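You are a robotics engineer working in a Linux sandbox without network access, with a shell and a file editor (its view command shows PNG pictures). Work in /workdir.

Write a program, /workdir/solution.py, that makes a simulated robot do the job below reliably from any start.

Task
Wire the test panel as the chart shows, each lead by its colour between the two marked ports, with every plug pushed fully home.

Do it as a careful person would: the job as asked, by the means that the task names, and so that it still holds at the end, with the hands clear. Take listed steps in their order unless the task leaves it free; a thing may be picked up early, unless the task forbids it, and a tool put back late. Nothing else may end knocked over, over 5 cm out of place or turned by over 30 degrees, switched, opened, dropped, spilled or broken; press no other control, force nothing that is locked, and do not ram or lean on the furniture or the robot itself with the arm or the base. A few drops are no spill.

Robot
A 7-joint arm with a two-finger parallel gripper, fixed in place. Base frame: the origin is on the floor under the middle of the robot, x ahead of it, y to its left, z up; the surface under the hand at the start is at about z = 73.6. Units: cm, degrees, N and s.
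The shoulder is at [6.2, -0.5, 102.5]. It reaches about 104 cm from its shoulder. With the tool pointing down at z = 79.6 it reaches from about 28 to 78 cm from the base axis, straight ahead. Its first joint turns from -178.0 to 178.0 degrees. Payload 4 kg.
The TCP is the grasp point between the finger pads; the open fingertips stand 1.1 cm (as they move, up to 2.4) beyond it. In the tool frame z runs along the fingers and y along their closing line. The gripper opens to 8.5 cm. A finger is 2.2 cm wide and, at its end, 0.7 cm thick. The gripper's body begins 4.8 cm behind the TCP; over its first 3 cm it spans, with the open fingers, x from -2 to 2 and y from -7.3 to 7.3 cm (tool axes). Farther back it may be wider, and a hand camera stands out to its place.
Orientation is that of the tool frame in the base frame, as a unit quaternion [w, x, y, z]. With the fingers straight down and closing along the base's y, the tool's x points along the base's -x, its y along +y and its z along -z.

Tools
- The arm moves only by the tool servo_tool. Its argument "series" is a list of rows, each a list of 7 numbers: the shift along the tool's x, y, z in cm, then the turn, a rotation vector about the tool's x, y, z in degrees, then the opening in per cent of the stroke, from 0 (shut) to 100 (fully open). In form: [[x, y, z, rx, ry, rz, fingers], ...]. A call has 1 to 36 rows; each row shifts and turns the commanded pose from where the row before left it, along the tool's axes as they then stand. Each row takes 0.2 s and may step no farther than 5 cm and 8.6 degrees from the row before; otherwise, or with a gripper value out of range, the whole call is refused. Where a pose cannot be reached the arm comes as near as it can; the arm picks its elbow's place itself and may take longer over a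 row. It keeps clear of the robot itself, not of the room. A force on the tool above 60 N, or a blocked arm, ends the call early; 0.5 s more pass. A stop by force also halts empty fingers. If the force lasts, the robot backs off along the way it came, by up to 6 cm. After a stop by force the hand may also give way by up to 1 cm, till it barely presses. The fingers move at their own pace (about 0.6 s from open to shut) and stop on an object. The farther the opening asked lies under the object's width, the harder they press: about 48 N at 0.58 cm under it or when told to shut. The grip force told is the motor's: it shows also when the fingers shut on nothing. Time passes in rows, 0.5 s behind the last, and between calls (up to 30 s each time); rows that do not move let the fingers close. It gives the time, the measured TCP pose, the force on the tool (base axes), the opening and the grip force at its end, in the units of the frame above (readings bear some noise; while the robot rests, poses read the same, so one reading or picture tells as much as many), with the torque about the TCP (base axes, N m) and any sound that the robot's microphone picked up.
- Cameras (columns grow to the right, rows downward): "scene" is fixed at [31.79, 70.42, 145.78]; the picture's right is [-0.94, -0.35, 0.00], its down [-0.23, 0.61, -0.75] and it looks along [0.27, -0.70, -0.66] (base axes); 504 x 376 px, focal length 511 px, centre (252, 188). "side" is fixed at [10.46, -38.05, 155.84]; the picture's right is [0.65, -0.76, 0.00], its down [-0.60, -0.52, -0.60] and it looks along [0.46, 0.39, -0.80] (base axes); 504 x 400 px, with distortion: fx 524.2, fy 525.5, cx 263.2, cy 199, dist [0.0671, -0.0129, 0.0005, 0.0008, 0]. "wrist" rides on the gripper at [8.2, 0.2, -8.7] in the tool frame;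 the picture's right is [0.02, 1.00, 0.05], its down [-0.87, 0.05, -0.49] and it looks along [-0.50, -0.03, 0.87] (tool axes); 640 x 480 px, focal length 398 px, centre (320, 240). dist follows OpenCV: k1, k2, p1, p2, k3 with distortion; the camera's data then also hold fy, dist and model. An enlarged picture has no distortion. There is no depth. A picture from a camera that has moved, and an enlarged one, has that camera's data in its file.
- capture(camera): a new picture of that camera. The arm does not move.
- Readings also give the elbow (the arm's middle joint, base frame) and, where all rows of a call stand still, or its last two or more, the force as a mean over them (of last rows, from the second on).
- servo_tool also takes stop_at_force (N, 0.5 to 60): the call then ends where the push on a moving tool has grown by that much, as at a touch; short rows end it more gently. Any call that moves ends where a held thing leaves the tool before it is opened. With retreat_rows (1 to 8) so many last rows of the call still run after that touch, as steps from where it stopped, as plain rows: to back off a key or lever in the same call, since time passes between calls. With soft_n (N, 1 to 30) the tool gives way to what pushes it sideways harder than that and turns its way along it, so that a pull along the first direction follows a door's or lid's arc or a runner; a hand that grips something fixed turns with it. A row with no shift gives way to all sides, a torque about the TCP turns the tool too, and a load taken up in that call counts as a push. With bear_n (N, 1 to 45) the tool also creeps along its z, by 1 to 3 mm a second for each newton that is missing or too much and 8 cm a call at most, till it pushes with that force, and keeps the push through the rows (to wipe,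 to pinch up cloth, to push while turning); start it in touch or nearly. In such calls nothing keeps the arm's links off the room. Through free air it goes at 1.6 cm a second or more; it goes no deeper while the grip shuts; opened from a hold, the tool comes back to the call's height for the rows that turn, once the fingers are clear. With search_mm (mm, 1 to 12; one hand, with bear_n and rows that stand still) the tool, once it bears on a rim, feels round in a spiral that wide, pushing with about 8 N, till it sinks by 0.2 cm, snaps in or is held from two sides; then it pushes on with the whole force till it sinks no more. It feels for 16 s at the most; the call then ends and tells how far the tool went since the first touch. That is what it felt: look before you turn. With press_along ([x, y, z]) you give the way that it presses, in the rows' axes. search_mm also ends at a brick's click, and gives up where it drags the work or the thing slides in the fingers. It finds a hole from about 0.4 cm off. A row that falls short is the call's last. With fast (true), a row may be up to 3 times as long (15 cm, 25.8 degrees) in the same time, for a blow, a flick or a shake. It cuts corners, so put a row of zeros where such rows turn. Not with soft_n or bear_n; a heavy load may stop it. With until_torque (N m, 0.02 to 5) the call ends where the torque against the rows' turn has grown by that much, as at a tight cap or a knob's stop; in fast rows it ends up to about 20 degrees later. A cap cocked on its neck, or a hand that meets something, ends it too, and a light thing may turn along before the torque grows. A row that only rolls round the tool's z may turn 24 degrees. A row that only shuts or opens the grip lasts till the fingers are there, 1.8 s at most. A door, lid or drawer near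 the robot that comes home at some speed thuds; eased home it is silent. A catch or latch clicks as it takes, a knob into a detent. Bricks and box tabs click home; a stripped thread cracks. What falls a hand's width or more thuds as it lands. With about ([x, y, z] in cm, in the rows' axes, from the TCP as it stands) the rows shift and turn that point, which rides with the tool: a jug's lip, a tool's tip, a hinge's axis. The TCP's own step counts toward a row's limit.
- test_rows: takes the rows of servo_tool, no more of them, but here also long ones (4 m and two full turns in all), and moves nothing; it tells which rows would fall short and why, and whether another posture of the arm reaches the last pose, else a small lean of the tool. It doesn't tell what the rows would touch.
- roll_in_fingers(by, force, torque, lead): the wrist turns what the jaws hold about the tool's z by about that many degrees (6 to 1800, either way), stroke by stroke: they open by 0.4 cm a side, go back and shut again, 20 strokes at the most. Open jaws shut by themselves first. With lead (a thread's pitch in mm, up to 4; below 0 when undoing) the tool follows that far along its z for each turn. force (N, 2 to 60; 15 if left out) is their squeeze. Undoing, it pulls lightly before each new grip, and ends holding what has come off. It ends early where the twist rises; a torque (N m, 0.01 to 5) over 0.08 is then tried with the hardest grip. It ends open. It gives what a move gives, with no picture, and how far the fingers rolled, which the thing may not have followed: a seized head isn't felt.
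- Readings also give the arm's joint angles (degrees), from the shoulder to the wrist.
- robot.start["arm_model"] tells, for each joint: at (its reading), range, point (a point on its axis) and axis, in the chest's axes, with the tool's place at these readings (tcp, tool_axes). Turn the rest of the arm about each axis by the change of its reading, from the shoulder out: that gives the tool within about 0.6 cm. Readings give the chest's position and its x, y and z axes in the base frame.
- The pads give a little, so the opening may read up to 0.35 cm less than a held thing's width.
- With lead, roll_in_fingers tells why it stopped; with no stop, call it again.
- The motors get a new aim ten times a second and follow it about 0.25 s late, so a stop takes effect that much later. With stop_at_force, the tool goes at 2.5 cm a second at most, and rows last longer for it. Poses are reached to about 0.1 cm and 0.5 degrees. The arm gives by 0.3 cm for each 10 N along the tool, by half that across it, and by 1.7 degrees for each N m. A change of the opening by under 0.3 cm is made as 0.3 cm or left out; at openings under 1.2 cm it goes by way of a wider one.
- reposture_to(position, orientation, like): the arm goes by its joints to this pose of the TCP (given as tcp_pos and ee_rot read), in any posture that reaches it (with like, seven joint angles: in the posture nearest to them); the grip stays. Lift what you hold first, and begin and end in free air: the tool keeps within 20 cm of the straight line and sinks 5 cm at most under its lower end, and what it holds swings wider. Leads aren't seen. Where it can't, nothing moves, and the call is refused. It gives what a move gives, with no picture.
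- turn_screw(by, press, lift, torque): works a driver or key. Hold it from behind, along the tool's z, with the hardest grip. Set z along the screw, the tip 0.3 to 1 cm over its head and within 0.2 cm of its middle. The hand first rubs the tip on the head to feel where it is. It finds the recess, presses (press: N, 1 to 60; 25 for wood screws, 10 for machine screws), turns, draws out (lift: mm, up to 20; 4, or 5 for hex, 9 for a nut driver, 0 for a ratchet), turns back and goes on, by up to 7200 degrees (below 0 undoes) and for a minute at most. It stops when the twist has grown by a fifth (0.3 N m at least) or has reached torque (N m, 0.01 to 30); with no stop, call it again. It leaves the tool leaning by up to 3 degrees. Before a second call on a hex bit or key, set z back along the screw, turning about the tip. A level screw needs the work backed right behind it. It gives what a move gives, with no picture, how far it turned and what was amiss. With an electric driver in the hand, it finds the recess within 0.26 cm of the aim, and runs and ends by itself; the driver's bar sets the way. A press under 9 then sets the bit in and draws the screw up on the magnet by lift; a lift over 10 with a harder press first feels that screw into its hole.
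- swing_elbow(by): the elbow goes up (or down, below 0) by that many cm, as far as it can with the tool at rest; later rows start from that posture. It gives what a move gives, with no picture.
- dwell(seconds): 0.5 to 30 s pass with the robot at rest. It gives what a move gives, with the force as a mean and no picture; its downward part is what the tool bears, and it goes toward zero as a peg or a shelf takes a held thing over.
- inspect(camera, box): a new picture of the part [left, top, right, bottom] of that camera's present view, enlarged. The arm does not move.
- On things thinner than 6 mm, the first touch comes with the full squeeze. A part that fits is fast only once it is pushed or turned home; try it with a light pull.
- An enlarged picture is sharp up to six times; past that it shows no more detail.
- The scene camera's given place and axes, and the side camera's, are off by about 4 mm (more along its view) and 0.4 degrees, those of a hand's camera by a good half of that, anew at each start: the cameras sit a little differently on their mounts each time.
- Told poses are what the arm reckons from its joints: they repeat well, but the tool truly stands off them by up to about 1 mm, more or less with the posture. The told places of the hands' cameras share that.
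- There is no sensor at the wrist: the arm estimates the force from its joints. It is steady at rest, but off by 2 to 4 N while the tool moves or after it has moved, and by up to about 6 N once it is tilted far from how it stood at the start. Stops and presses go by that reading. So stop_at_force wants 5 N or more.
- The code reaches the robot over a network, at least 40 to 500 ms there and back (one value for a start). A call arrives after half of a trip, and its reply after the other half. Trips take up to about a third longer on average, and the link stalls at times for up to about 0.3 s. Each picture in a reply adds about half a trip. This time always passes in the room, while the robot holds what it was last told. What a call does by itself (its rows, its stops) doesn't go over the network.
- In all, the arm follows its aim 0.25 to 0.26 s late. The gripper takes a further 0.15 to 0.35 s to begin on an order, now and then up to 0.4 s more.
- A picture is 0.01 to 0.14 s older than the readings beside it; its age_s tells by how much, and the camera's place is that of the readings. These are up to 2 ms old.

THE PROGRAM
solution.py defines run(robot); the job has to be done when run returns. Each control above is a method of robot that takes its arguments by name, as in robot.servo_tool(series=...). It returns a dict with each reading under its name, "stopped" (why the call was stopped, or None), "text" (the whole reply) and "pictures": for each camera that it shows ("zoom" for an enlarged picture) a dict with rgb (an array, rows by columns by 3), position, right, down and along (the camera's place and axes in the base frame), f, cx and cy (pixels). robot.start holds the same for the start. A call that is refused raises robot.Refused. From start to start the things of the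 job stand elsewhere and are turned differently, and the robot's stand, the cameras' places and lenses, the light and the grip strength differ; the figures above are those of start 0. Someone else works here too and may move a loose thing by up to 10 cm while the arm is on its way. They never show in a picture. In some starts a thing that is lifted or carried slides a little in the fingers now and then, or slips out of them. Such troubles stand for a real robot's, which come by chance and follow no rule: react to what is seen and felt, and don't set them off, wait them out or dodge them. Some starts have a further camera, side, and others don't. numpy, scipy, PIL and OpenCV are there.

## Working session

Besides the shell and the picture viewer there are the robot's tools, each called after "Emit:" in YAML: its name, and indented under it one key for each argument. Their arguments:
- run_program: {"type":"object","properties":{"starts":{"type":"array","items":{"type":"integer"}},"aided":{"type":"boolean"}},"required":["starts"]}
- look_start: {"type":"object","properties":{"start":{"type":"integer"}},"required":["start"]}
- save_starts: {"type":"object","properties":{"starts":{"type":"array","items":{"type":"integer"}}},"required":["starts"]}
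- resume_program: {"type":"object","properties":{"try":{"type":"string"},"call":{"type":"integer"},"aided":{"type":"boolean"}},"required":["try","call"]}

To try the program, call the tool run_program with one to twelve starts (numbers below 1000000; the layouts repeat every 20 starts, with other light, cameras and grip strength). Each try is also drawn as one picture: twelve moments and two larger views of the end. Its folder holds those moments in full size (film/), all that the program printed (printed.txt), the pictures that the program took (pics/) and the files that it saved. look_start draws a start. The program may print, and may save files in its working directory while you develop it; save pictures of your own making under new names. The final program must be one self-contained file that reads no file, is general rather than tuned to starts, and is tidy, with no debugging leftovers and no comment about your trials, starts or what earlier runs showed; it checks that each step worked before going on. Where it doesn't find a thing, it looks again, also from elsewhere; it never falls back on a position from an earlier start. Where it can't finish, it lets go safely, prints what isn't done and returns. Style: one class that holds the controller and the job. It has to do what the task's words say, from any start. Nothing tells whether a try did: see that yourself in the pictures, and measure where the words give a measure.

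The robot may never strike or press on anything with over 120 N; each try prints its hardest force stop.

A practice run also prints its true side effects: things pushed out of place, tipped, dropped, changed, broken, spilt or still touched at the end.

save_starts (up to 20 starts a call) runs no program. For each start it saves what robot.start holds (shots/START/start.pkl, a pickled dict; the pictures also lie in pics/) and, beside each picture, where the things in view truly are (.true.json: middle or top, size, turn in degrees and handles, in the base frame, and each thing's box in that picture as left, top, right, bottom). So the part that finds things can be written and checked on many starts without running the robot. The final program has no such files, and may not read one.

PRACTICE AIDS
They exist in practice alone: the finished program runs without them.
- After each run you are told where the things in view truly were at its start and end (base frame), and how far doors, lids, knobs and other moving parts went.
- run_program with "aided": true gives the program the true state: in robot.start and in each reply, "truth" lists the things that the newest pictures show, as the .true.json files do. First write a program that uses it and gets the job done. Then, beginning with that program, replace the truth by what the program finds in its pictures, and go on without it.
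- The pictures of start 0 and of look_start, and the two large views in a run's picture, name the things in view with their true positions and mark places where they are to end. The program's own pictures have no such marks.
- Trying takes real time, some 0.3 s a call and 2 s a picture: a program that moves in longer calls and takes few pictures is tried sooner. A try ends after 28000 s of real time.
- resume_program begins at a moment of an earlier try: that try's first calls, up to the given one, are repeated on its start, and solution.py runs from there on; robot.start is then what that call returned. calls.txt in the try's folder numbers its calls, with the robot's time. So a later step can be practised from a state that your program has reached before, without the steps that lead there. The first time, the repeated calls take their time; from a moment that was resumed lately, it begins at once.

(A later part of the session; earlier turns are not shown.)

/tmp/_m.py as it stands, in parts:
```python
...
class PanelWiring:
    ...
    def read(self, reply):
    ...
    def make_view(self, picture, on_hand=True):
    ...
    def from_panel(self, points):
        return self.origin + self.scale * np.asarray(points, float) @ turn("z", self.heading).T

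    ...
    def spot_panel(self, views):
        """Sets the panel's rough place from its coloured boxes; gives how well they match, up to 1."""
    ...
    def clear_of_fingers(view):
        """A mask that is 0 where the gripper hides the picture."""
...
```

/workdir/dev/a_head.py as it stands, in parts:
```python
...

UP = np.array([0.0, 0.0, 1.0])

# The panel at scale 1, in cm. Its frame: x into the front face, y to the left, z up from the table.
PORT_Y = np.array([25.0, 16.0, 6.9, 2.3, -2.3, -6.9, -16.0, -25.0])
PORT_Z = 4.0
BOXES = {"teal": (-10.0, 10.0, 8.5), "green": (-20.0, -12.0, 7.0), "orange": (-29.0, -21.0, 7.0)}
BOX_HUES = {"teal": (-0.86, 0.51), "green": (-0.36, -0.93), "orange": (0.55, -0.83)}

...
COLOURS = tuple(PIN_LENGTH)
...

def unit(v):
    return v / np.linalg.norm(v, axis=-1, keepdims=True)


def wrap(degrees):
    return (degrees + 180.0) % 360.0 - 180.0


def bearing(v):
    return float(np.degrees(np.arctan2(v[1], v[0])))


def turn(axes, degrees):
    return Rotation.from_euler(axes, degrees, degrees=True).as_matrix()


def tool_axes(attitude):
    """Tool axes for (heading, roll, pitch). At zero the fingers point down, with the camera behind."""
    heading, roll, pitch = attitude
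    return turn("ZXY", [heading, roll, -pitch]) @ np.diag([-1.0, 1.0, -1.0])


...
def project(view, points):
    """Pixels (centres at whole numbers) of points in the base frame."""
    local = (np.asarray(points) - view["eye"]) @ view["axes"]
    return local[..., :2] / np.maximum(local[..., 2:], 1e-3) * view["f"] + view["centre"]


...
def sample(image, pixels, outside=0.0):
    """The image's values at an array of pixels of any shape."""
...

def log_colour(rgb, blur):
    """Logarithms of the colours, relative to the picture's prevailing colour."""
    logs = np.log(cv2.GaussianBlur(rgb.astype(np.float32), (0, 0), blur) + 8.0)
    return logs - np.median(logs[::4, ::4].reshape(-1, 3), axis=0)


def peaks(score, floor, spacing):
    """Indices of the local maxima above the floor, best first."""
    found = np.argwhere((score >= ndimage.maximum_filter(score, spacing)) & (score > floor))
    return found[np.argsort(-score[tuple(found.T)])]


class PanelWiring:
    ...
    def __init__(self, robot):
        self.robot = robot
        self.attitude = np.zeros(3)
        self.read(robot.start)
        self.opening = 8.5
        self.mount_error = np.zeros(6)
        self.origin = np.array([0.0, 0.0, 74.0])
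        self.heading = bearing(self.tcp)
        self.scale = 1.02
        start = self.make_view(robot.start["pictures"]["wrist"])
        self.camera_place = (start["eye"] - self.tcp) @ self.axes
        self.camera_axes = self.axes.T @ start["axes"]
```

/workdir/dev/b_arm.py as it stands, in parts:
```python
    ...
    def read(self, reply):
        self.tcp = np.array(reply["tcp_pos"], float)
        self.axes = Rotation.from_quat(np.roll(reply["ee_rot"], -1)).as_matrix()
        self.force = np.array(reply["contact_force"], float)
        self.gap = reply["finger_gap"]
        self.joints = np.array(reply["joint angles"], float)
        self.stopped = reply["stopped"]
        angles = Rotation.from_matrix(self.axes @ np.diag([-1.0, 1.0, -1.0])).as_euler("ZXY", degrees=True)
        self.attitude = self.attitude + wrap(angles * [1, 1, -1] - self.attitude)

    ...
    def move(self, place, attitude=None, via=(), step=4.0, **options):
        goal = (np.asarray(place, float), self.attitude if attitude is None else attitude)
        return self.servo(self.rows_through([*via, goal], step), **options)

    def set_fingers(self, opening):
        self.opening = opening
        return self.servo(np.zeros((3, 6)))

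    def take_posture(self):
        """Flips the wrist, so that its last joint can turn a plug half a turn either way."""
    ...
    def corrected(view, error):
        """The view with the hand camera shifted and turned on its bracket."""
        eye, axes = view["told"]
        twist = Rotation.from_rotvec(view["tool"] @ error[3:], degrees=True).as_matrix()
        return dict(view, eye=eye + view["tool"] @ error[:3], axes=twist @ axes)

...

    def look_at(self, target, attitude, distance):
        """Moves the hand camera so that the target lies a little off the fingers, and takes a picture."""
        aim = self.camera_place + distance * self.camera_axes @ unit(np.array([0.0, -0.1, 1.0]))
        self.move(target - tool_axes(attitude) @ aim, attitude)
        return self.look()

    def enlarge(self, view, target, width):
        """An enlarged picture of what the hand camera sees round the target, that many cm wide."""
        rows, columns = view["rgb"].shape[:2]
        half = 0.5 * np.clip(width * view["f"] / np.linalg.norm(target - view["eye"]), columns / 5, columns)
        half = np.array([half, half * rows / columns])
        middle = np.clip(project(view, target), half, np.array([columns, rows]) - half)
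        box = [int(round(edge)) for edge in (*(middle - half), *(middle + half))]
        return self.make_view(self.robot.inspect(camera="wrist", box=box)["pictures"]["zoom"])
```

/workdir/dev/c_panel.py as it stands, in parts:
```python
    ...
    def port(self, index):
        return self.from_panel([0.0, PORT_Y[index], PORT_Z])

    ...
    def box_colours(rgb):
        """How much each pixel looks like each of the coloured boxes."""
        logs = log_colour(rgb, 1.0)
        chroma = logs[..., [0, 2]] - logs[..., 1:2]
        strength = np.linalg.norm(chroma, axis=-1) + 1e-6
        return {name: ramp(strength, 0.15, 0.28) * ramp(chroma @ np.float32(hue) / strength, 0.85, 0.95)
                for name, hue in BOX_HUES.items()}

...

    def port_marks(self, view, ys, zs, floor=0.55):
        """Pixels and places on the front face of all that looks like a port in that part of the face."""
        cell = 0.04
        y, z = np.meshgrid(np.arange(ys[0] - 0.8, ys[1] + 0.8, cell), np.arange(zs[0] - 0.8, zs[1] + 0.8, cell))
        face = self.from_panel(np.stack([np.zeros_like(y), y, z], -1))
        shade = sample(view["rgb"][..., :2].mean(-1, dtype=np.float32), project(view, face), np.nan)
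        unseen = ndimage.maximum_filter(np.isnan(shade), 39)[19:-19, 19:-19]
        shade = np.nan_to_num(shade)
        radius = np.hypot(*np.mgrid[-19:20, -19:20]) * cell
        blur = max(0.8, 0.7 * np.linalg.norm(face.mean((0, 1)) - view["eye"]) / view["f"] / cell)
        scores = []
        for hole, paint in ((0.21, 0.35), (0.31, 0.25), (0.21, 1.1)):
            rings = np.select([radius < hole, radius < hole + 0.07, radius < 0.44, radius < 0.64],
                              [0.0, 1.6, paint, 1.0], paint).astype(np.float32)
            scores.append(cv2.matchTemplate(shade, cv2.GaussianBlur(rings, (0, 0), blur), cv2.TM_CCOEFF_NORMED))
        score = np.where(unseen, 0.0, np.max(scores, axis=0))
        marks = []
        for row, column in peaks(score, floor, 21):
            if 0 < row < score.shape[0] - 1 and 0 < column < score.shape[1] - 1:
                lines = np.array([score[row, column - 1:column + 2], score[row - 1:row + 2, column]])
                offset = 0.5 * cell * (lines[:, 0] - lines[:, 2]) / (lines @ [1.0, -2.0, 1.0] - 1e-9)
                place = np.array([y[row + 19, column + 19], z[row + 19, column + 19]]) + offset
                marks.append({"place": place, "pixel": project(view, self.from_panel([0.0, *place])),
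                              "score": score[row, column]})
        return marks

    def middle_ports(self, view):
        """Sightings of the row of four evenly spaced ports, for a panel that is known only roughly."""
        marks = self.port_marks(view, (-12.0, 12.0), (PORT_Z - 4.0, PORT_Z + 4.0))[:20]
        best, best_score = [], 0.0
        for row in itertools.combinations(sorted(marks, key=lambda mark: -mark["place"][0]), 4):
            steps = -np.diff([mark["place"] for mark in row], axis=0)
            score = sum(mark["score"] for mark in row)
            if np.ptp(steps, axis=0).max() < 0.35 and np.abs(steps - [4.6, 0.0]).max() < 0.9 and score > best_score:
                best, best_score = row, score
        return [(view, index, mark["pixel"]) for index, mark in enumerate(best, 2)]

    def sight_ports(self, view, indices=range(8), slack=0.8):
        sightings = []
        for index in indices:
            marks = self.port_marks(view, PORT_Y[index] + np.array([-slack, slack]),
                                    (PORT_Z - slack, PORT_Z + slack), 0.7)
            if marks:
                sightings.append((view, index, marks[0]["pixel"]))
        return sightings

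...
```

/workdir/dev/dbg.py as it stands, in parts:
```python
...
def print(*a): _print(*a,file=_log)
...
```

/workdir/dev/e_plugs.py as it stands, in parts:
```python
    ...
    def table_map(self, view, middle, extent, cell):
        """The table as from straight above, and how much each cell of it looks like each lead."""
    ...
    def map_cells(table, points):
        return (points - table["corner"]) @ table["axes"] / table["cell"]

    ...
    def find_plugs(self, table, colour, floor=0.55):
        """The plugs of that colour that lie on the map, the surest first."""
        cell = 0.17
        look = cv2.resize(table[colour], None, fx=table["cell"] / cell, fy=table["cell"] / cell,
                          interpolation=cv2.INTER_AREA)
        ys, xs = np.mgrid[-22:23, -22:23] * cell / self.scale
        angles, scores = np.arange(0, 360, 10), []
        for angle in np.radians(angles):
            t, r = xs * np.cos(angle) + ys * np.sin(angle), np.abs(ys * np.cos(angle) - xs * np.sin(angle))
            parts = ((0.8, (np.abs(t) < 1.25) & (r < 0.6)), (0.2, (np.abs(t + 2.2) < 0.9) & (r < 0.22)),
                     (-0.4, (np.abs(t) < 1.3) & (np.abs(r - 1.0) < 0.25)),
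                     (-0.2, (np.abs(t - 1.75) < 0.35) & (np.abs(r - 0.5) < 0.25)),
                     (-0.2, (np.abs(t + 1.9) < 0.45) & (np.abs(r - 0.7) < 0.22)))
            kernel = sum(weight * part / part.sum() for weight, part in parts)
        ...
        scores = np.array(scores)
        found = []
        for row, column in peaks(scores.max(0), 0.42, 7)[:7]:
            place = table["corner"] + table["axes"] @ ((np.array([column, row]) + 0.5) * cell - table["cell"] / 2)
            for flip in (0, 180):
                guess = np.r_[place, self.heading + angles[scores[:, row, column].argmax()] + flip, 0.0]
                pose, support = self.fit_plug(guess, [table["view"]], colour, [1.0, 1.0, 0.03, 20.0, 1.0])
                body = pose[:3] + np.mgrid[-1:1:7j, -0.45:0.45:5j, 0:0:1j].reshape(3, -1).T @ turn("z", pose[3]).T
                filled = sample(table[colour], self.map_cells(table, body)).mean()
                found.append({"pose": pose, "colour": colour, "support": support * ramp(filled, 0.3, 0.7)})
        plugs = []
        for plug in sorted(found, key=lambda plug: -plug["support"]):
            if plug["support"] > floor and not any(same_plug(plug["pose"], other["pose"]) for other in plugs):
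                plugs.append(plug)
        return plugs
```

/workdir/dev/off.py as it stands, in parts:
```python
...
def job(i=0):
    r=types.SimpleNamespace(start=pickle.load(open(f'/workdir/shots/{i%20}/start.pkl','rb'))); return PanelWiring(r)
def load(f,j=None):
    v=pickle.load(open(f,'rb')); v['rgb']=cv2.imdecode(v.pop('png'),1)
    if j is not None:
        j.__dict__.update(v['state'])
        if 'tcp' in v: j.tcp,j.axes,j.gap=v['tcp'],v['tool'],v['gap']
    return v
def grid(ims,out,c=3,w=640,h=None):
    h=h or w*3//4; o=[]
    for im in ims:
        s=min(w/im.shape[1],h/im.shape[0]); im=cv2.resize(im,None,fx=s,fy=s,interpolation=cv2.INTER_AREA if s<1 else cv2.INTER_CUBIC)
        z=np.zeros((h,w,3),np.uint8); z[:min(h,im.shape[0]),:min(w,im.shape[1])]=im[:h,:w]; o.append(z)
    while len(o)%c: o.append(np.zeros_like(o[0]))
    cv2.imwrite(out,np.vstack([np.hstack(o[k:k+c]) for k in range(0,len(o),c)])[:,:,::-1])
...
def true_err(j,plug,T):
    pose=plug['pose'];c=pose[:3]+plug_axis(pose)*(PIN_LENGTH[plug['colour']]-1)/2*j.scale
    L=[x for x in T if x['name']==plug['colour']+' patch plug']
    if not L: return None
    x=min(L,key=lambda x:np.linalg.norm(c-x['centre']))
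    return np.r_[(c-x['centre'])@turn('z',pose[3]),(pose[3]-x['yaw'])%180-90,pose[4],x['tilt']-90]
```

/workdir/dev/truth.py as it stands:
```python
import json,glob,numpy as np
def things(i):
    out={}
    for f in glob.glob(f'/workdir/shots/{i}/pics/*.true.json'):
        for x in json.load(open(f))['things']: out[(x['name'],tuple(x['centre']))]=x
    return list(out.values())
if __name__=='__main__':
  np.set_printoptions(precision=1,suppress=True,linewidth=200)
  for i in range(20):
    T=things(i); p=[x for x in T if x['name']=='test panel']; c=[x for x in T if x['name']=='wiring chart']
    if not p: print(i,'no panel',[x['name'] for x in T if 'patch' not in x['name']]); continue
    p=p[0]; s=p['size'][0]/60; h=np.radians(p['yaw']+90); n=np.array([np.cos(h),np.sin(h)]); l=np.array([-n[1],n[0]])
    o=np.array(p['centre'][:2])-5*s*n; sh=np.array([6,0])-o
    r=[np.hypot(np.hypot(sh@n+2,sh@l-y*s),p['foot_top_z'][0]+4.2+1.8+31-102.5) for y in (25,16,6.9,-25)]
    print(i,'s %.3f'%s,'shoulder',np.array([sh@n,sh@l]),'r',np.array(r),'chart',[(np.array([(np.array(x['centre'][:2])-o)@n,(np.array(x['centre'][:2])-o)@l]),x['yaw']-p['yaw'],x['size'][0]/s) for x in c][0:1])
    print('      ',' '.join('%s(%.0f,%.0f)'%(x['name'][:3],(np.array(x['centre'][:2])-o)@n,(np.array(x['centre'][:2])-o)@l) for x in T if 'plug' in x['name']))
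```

View /workdir/v/m.jpg

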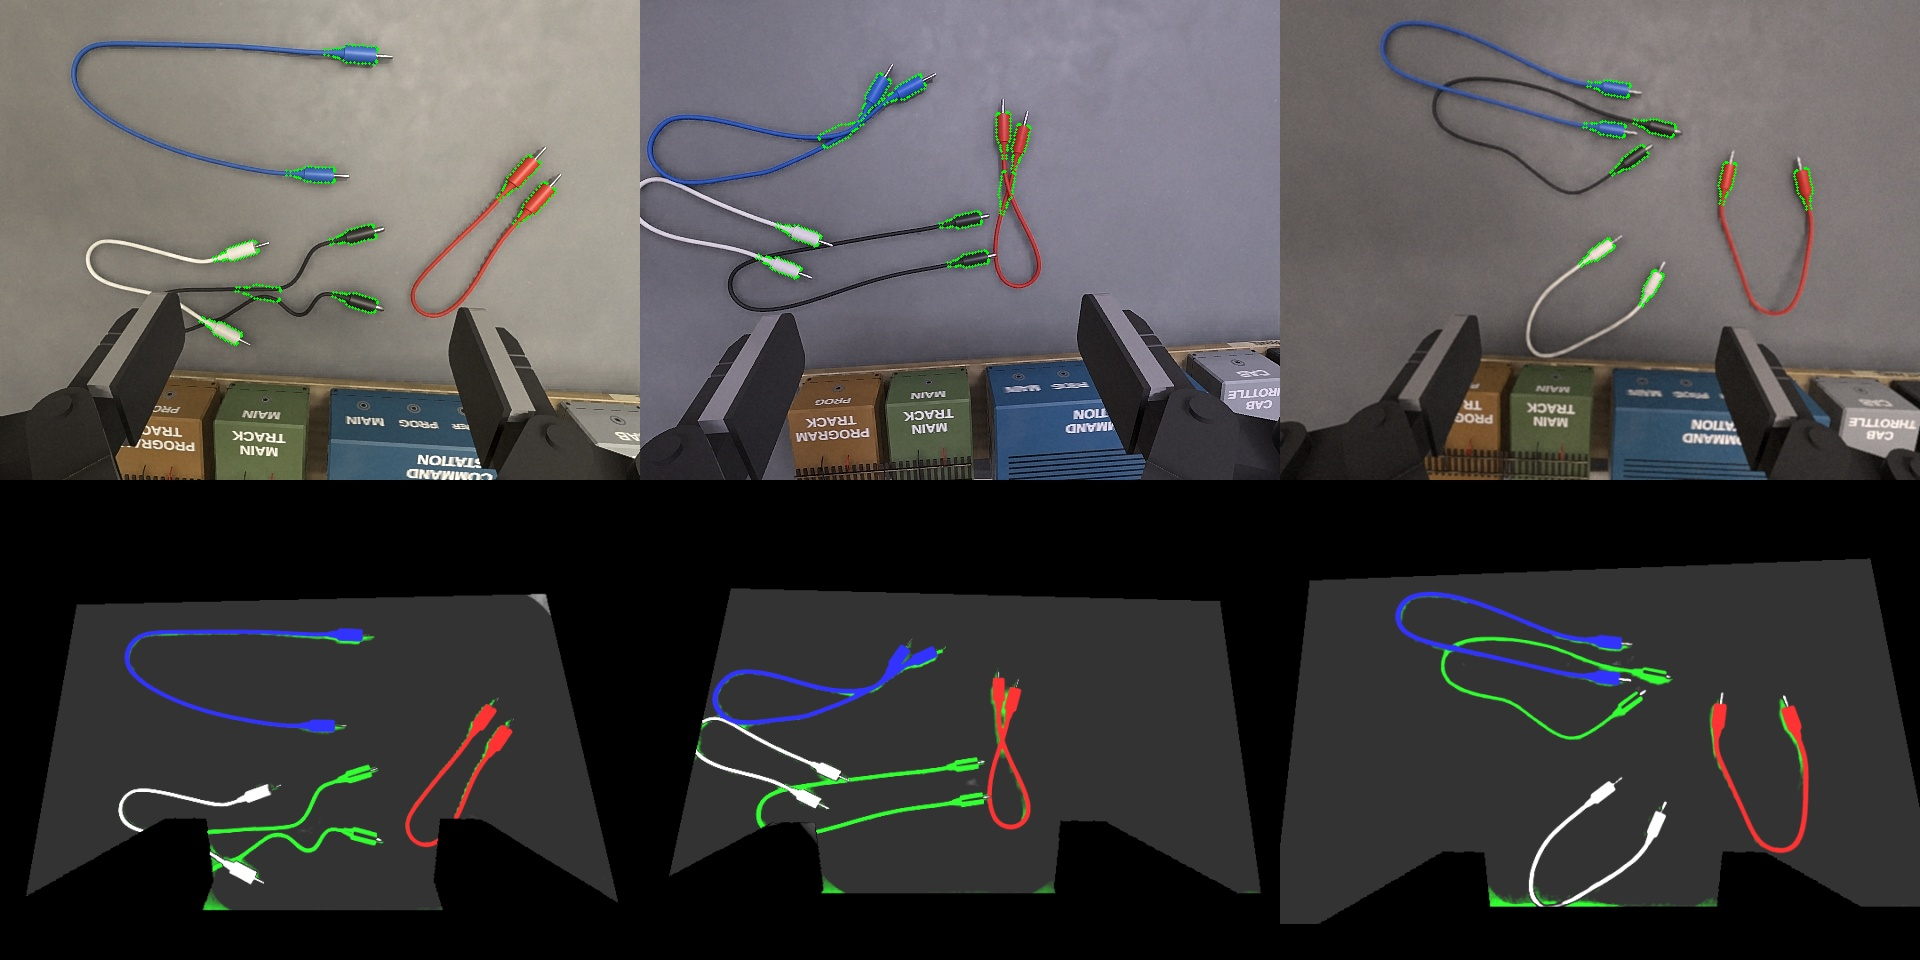

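```bash
cd /workdir; python3 - <<'EOF'
s=open('dev/e_plugs.py').read()
s=s.replace('''        look = cv2.resize(table[colour], None, fx=table["cell"] / cell, fy=table["cell"] / cell,
                          interpolation=cv2.INTER_AREA)
''','''        solid = table[colour]
        if colour == "black":  # its gloss leaves a light stripe along the body
            solid = cv2.morphologyEx(solid, cv2.MORPH_CLOSE, disc(0.3 / table["cell"]))
        look = cv2.resize(solid, None, fx=table["cell"] / cell, fy=table["cell"] / cell, interpolation=cv2.INTER_AREA)
''').replace("filled = sample(table[colour],","filled = sample(solid,")
open('dev/e_plugs.py','w').write(s)
s=open('dev/a_head.py').read()
s=s.replace('''def log_colour(''','''def disc(radius):
    return cv2.getStructuringElement(cv2.MORPH_ELLIPSE, (2 * round(radius) + 1,) * 2)


def log_colour(''')
open('dev/a_head.py','w').write(s)
EOF
cat > /tmp/t.py <<'EOF'
from off import *
for st in range(20):
    j=job(st); P=j.robot.start['pictures']; j.spot_panel([j.make_view(P[k],k=='wrist') for k in P]); T=things(st)
    pl=[x for x in T if 'plug' in x['name']]; j.scale=max(x['size'][2] for x in pl)/5; j.origin[2]=np.median([x['centre'][2] for x in pl])-0.65*j.scale
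    v=j.make_view(P['wrist']); t=j.table_map(v,j.from_panel([-23,-12,0]),(25,36),0.1); out=[]
    for c in COLOURS:
        vis=sum(sample(t['seen'],j.map_cells(t,np.array(x['centre'])))>0.5 for x in pl if c in x['name'])
        out.append('%s%d '%(c[:3],vis)+' '.join('%.2f%s'%(p['support'],'' if np.abs(true_err(j,p,T)[:2]).max()<0.9 else 'X') for p in j.find_plugs(t,c,0.4)))
    print(st,' | '.join(out))
ims=[]
for st in (0,17,9): ims.append(load(f'runs/005_start{st}/v012.pkl')['rgb'])
grid(ims,'v/m.jpg',3,640)
EOF
./py /tmp/t.py
```

```text
0 whi2 1.00 1.00 | bla2 1.00 1.00 0.45X | red0  | blu1 1.00
1 whi2 1.00 0.99 | bla2 0.99 0.97 | red2 1.00 1.00 | blu0 
2 whi2 0.94 0.71 | bla0  | red0  | blu0 
3 whi2 1.00 0.99 | bla2 1.00 0.99 | red2 0.97 0.95 | blu2 0.99 0.93
4 whi1 0.94 | bla2 1.00 1.00 | red2 0.99 0.99 | blu2 0.99 0.98
5 whi2 1.00 1.00 | bla2 1.00 1.00 | red2 0.98 0.97 | blu0 
6 whi2 1.00 1.00 | bla2 1.00 0.74 | red2 1.00 0.98 | blu0 
7 whi2 1.00 1.00 | bla2 1.00 1.00 | red2 0.99 0.98 | blu2 0.98 0.96
8 whi2 0.95 0.95 | bla2 1.00 0.97 | red2 0.99 0.74 | blu2 0.97 0.96 0.54X
9 whi2 0.99 0.98 | bla2 0.99 0.98 | red2 0.99 0.98 | blu2 0.99 0.98
10 whi2 1.00 1.00 | bla2 1.00 1.00 | red2 1.00 1.00 | blu2 1.00 1.00
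11 whi2 1.00 1.00 | bla2 1.00 0.91 | red2 0.99 0.98 | blu2 1.00 0.96
12 whi2 1.00 1.00 | bla2 1.00 1.00 | red2 1.00 0.79 | blu2 1.00 0.66
13 whi2 0.97 0.94 | bla0  | red0  | blu1 1.00
14 whi2 0.95 0.95 | bla2 0.99 0.97 | red2 0.98 0.98 | blu2 0.96 0.62
15 whi2 0.96 0.95 | bla2 1.00 1.00 | red2 1.00 0.99 | blu2 1.00 0.89 0.56X
16 whi2 0.98 0.94 | bla2 1.00 1.00 | red2 0.99 0.50 | blu2 1.00 0.98
17 whi2 0.90 0.80 | bla2 1.00 1.00 | red2 1.00 1.00 0.54X | blu2 0.96 0.95 0.51X
18 whi2 1.00 1.00 | bla0  | red2 0.93 0.93 | blu2 0.95 0.80
19 whi2 1.00 1.00 | bla2 0.98 0.96 | red0 0.53X | blu2 0.99 0.97 0.42X
```

View /workdir/v/m.jpg

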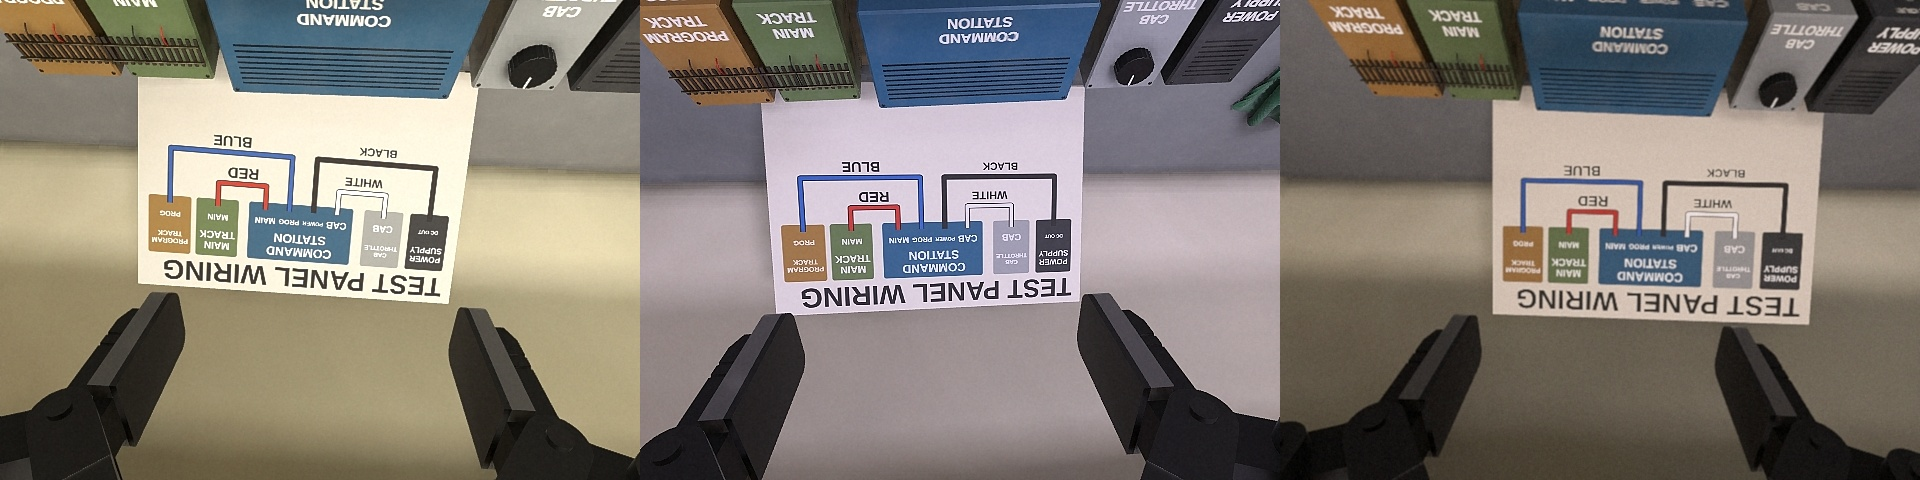

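```bash
cd /workdir; python3 - <<'EOF'
import re
s=open('dev/a_head.py').read()
s=s.replace('''BOX_HUES =''','''LABEL_Z = 6.05
BOX_HUES =''')
s=s.replace('''

def unit(v)''','''
# The arm, in cm.
HAND_LENGTH = 31.0
EASY_REACH = 69.0
FULL_REACH = 71.5
WIDE_OPEN = 8.5
SAFE_HEIGHT = 13.5


def unit(v)''',1)
s=s.replace("self.opening = 8.5","self.opening = WIDE_OPEN")
s=s.replace("        self.read(robot.start)\n","        self.snapped = False\n        self.read(robot.start)\n")
s+='''        self.shoulder = np.add(robot.start["chest position"], robot.start["arm_model"]["point"][0]) * [1, 1, 0]
        self.shoulder[2] = robot.start["chest position"][2]
        self.labels = {}
        self.wiring = []
        self.plugged = set()
        self.failed_grips = []
'''
open('dev/a_head.py','w').write(s)

s=open('dev/b_arm.py').read()
s=s.replace('''        self.stopped = reply["stopped"]
''','''        self.stopped = reply["stopped"]
        self.snapped |= "snap" in str(reply.get("heard"))
''')
s=s.replace('''    def set_fingers(''','''    def settle(self, place, attitude, within):
        """Takes out what a move has left over."""
        for _ in range(3):
            if np.abs(place - self.tcp).max() < within:
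                break
            self.move(self.tcp + 0.8 * (place - self.tcp), attitude)

    def travel(self, place, attitude):
        """Moves the empty hand, first rising clear of the panel and the leads."""
        rise = self.origin[2] + SAFE_HEIGHT - self.tcp[2]
        return self.move(place, attitude, via=[(self.tcp + UP * rise, self.attitude)] if rise > 1.5 else [])

    def reach(self, place, attitude):
        """The distance from the shoulder to the wrist for that pose."""
        return np.linalg.norm(place - HAND_LENGTH * tool_axes(attitude)[:, 2] - self.shoulder)

    def wrist_heading(self, heading, place):
        """The heading, unwound into the range that the wrist can turn through at that place."""
        middle = bearing(place - self.shoulder) + 30.0
        return middle + wrap(heading - middle)

    def set_fingers(''')
a=s.index("    def look_at(");b=s.index("    def enlarge(")
s=s[:a]+'''    def viewpoint(self, target, attitude, distance):
        """A pose from which the camera sees the target a little off the fingers, leaning out if it is far."""
        aim = self.camera_place + distance * self.camera_axes @ unit(np.array([0.0, -0.1, 1.0]))
        outward = np.radians(bearing(target - self.shoulder) - attitude[0])
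        for lean in range(0, 50, 2):
            leant = np.add(attitude, [0.0, lean * np.sin(outward), lean * np.cos(outward)])
            place = target - tool_axes(leant) @ aim
            place[2] = max(place[2], self.origin[2] + SAFE_HEIGHT + 4.0 * abs(np.sin(np.radians(leant[1]))))
            if self.reach(place, leant) < EASY_REACH:
                break
        return place, leant

    def look_at(self, target, attitude, distance):
        self.travel(*self.viewpoint(target, attitude, distance))
        return self.look()

    def enlarge(self, target, width):
        """An enlarged picture of what the hand camera sees round the target, that many cm wide."""
        view = dict(self.lens, eye=self.tcp + self.axes @ self.camera_place, axes=self.axes @ self.camera_axes)
        size = np.array(view["rgb"].shape[1::-1])
        half = 0.5 * size * np.clip(width * view["f"] / np.linalg.norm(target - view["eye"]) / size[0], 0.2, 1.0)
        middle = np.clip(project(view, target), half, size - half)
        box = [int(round(edge)) for edge in (*(middle - half), *(middle + half))]
        return self.make_view(self.robot.inspect(camera="wrist", box=box)["pictures"]["zoom"])
'''
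open('dev/b_arm.py','w').write(s)
s=open('dev/a_head.py').read()
s=s.replace('''        start = self.make_view(''','''        self.lens = self.make_view(''').replace('(start["eye"]','(self.lens["eye"]').replace('@ start["axes"]','@ self.lens["axes"]')
open('dev/a_head.py','w').write(s)

s=open('dev/c_panel.py').read()
s=s.replace('''        return [(view, index, mark["pixel"]) for index, mark in enumerate(best, 2)]''','''        return [(view, (0.0, y, PORT_Z), mark["pixel"]) for y, mark in zip(PORT_Y[2:], best)]''')
a=s.index("    def port_marks(");b=s.index("    def middle_ports(")
s=s[:a]+'''    def face_picture(self, view, middle, half):
        """A part of the panel's front as seen square on; what is hidden is not a number."""
        ys, zs = (centre + FACE_CELL * np.arange(-count, count + 1) for centre, count in zip(middle, half))
        y, z = np.meshgrid(ys, zs)
        shade = np.where(self.clear_of_fingers(view), view["rgb"][..., :2].mean(-1), np.nan).astype(np.float32)
        return sample(shade, project(view, self.from_panel(np.dstack([0 * y, y, z]))), np.nan)

    def find_marks(self, view, patterns, middle, slack, floor):
        """Where the patterns show on the panel's front, within the slack of the middle; best first."""
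        rows, columns = (size // 2 for size in patterns[0].shape)
        play = np.round(np.divide(slack, FACE_CELL) * np.ones(2)).astype(int)
        shade = self.face_picture(view, middle, play + [columns, rows])
        hidden = ndimage.maximum_filter(np.isnan(shade), patterns[0].shape)[rows:-rows, columns:-columns]
        scores = [cv2.matchTemplate(np.nan_to_num(shade), pattern, cv2.TM_CCOEFF_NORMED) for pattern in patterns]
        score = np.where(hidden, -1.0, np.max(scores, axis=0))
        marks = []
        for row, column in peaks(score, floor, 21):
            if 0 < row < score.shape[0] - 1 and 0 < column < score.shape[1] - 1:
                lines = np.array([score[row, column - 1:column + 2], score[row - 1:row + 2, column]])
                if lines.min() > 0:
                    fine = 0.5 * (lines[:, 0] - lines[:, 2]) / (lines @ [1.0, -2.0, 1.0] - 1e-9)
                    place = middle + FACE_CELL * ([column, row] - play + fine)
                    marks.append({"place": place, "pixel": project(view, self.from_panel([0.0, *place])),
                                  "score": score[row, column]})
        return marks

    def port_patterns(self, view):
        """A port's hole and rings, for both sizes of hole and for dark and light paint."""
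        radius = np.hypot(*np.mgrid[-19:20, -19:20]) * FACE_CELL
        blur = max(0.8, 0.7 * np.linalg.norm(self.origin - view["eye"]) / view["f"] / FACE_CELL)
        rings = [np.select([radius < hole, radius < hole + 0.07, radius < 0.44, radius < 0.64],
                           [0.0, 1.6, paint, 1.0], paint) for hole, paint in ((0.21, 0.35), (0.31, 0.25), (0.21, 1.1))]
        return [cv2.GaussianBlur(ring.astype(np.float32), (0, 0), blur) for ring in rings]

'''+s[b:]
s=s.replace("self.port_marks(view, (-12.0, 12.0), (PORT_Z - 4.0, PORT_Z + 4.0))[:20]","self.find_marks(view, self.port_patterns(view), (0.0, PORT_Z), (13.0, 4.5), 0.55)[:20]")
a=s.index("    def sight_ports(")
s=s[:a]+'''    def sight_marks(self, view, slack):
        """Sightings of the empty ports and of the labels: the view, the place on the panel and the pixel."""
        rings = self.port_patterns(view)
        sought = [(rings, y, PORT_Z) for index, y in enumerate(PORT_Y) if index not in self.plugged and slack < 1.5]
        sought += [([label], PORT_Y[index], LABEL_Z) for index, label in self.labels.items()]
        return [(view, (0.0, y, z), mark["pixel"]) for patterns, y, z in sought
                for mark in self.find_marks(view, patterns, (y, z), slack, 0.7)[:1]]

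    def fit_panel(self, sightings, spread):
        """Fits the panel's origin, heading and scale and the camera's mounting; gives the typical miss in cm."""
        first = np.r_[self.origin, self.heading, self.scale, self.mount_error]
        spread = np.r_[spread[:5], [spread[5]] * 6] + 1e-4

        def errors(values):
            self.origin, self.heading, self.scale, self.mount_error = values[:3], values[3], values[4], values[5:]
            misses = []
            for view, mark, pixel in sightings:
                point = self.from_panel(mark)
                misses.append((project(self.corrected(view, self.mount_error), point) - pixel)
                              * np.linalg.norm(point - view["eye"]) / view["f"])
            return np.r_[np.ravel(misses) / 0.04, (values - first) / spread]

        fit = least_squares(errors, first, loss="soft_l1", x_scale=spread)
        return 0.04 * np.percentile(np.abs(errors(fit.x)[:-len(first)]), 75)

    def survey_panel(self):
        """Finds the ports from several sides, which also calibrates the hand camera, and notes their labels."""
        self.labels = {}
        middle = self.from_panel([0.0, 0.0, PORT_Z])
        views = [self.look_at(middle, (self.heading + swing, 0.0, 25.0), 30.0) for swing in (-15.0, 25.0)]
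        sightings = [sighting for view in views for sighting in self.middle_ports(view)]
        if len(sightings) < 8 or self.fit_panel(sightings, [5.0, 5.0, 2.0, 10.0, 0.1, 0.0]) > 0.3:
            return False
        for y, swing, roll, pitch, distance in ((17, 20, 0, 28, 26), (0, 75, -35, 0, 24), (-4, 10, 0, 0, 21),
                                                (0, -50, 25, 0, 24), (-17, -5, 0, 28, 26), (0, 10, 0, 35, 26)):
            target = self.from_panel([0.0, y, PORT_Z])
            views.append(self.look_at(target, (self.heading + swing, roll, pitch), distance))
        for slack in (1.0, 0.4):
            sightings = [sighting for view in views for sighting in self.sight_marks(view, slack)]
            miss = self.fit_panel(sightings, [5.0, 5.0, 2.0, 10.0, 0.1, 0.3])
            views = [self.corrected(view, self.mount_error) for view in views]
        inward = turn("z", self.heading)[:, 0]
        for index, y in enumerate(PORT_Y):
            lines = [self.port(index) - view["eye"] for view in views]
            for best in np.argsort([-(line @ inward) / (line @ line) for line in lines]):
                label = self.face_picture(views[best], (y, LABEL_Z), (50, 18))
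                if not np.isnan(label).any():
                    self.labels[index] = label
                    break
        print('survey', len(sightings), miss, self.origin, self.heading, self.scale, self.mount_error)  # DBG
        return miss < 0.12 and len({mark for _, mark, _ in sightings}) >= 6

    def find_panel(self):
        views = [self.make_view(picture, False) for name, picture in self.robot.start["pictures"].items()
                 if name != "wrist"]
        match = self.spot_panel([self.lens, *views])
        self.take_posture()
        for _ in range(3):
            if match > 0.5 and self.survey_panel():
                return True
            self.origin[2], self.scale, self.mount_error = TABLE_Z, 1.0, np.zeros(6)
            match = self.search_panel()
        return False

    def search_panel(self):
        """Looks round for the panel's coloured boxes."""
        views, azimuth = [], bearing(self.lens["tcp"])
        for heading in (azimuth + 45.0, azimuth + 10.0, azimuth - 25.0):
            self.travel(turn("z", heading) @ [45.0, 0.0, self.origin[2] + 36.0], (heading, 0.0, 20.0))
            views.append(self.look())
        views.append(self.make_view(self.robot.capture(camera="scene")["pictures"]["scene"], False))
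        return self.spot_panel(views)

    def track_panel(self, view):
        """Follows the panel, which stands loose, by its ports and labels. False if it is not about where it was."""
        before = self.origin, self.heading
        for slacks in ((0.5,), (3.5, 0.5)):
            for slack in slacks:
                sightings = self.sight_marks(view, slack)
                found = len(sightings) >= 2 and self.fit_panel(sightings, [1.0, 1.0, 0.03, 2.0, 0.0, 0.0]) < 0.1
                if not found:
                    break
            print('track', slacks, len(sightings), found, self.origin - before[0], self.heading - before[1])  # DBG
            if found:
                return True
            self.origin, self.heading = before
        return False

    def find_panel_again(self):
        for _ in range(2):
            self.search_panel()
            middle = self.from_panel([0.0, 0.0, PORT_Z])
            if all(self.track_panel(self.look_at(middle, (self.heading + swing, 0.0, 25.0), distance))
                   for swing, distance in ((0.0, 36.0), (15.0, 28.0))):
                return True
        return False

    # ------------------------------------------------------------------ the chart

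    def chart_colours(self, view):
        """The colours of the lines that leave the chart's row of boxes, from left to right."""
        rgb = view["rgb"].astype(np.float32)
        beyond = np.ones(rgb.shape[:2], np.uint8)
        corners = self.from_panel(list(itertools.product((-6.0, 11.5), (-31.0, 31.0), (0.0, 9.0))))
        cv2.fillConvexPoly(beyond, cv2.convexHull(project(view, corners).astype(np.int32)), 0)
        middles, edge = {}, []
        for name, likeness in self.box_colours(rgb).items():
            mask = cv2.morphologyEx((likeness > 0.3) * beyond, cv2.MORPH_CLOSE, disc(4))
            blobs, count = ndimage.label(cv2.morphologyEx(mask, cv2.MORPH_OPEN, disc(9)))
            if not count:
                return []
            box = blobs == 1 + np.bincount(blobs.ravel())[1:].argmax()
            columns = np.flatnonzero(box.any(0))
            middles[name] = columns.mean()
            edge += [(column, box[:, column].argmax()) for column in columns[8:-8]]
        columns, rows = np.transpose(edge)
        slope, row = least_squares(lambda line: np.polyval(line, columns) - rows, [0.0, np.median(rows)],
                                   loss="soft_l1").x
        span = middles["teal"] - middles["orange"]
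        if not 40.0 < middles["teal"] - middles["green"] < span:
            return []
        # The hand camera sees the chart upside down.
        columns = np.arange(middles["teal"] + 1.14 * span, middles["teal"] - 1.14 * span, -0.5)
        pixels = np.column_stack([columns, slope * columns + row])
        strip = np.mean([sample(rgb, pixels - [0.0, share * span]) for share in (0.05, 0.06, 0.07)], axis=0)
        strip /= ndimage.median_filter(strip, (int(span), 1), mode="reflect") + 1.0
        lines, _ = ndimage.label(ndimage.binary_closing(strip.min(1) < 0.82, np.ones(int(0.15 * span))))
        colours = []
        for (line,) in ndimage.find_objects(lines):
            third = (line.stop - line.start) // 3
            red, green, blue = strip[line.start + third:line.stop - third].mean(0)
            if third > 0.02 * span:
                colours.append("red" if red > green + 0.2 else "blue" if blue > red + 0.2
                               else "white" if green > 0.6 else "black")
        return colours

    def read_chart(self):
        for y, swing, distance in ((0, 0, 42), (-8, 0, 44), (8, 0, 44), (0, 12, 50), (0, -12, 50), (0, 0, 36)):
            view = self.look_at(self.from_panel([22.0, y, 15.5]), (self.heading + swing, 0.0, 40.0), distance)
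            self.wiring = self.chart_colours(view)
            print('chart', self.wiring)  # DBG
            if sorted(self.wiring) == sorted(2 * COLOURS):
                return True
        return False
'''
open('dev/c_panel.py','w').write(s)
s=open('dev/a_head.py').read()
s=s.replace("LABEL_Z = 6.05\n","LABEL_Z = 6.05\nFACE_CELL = 0.04\n").replace("np.array([0.0, 0.0, 74.0])","np.array([0.0, 0.0, TABLE_Z])").replace("UP = np.array([0.0, 0.0, 1.0])\n","UP = np.array([0.0, 0.0, 1.0])\nTABLE_Z = 73.8  # only for the first looks; the survey of the panel measures it\n")
open('dev/a_head.py','w').write(s)
EOF
cat > /tmp/t.py <<'EOF'
from off import *
for st in (0,17,9):
    j=job(st); v=load(f'runs/005_start{st}/v012.pkl',j); print(j.chart_colours(v))
    if st==9 or st==0:
        L=log_colour(v['rgb'],1); 
        for u in ([(300,255),(205,250),(155,245)] if st==0 else [(330,280),(275,280),(230,278)]): print(L[u[1],u[0]][[0,2]]-L[u[1],u[0],1])
EOF
./py /tmp/t.py
```

```text
['black', 'white', 'white', 'black', 'blue', 'red', 'red', 'blue']
[-0.09   0.182]
[-0.153 -0.213]
[ 0.187 -0.35 ]
['black', 'white', 'white', 'black', 'blue', 'red', 'red', 'blue']
['black', 'white', 'white', 'black', 'blue', 'red', 'red', 'blue']
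[-0.404  0.323]
[-0.121 -0.238]
[ 0.234 -0.393]
```

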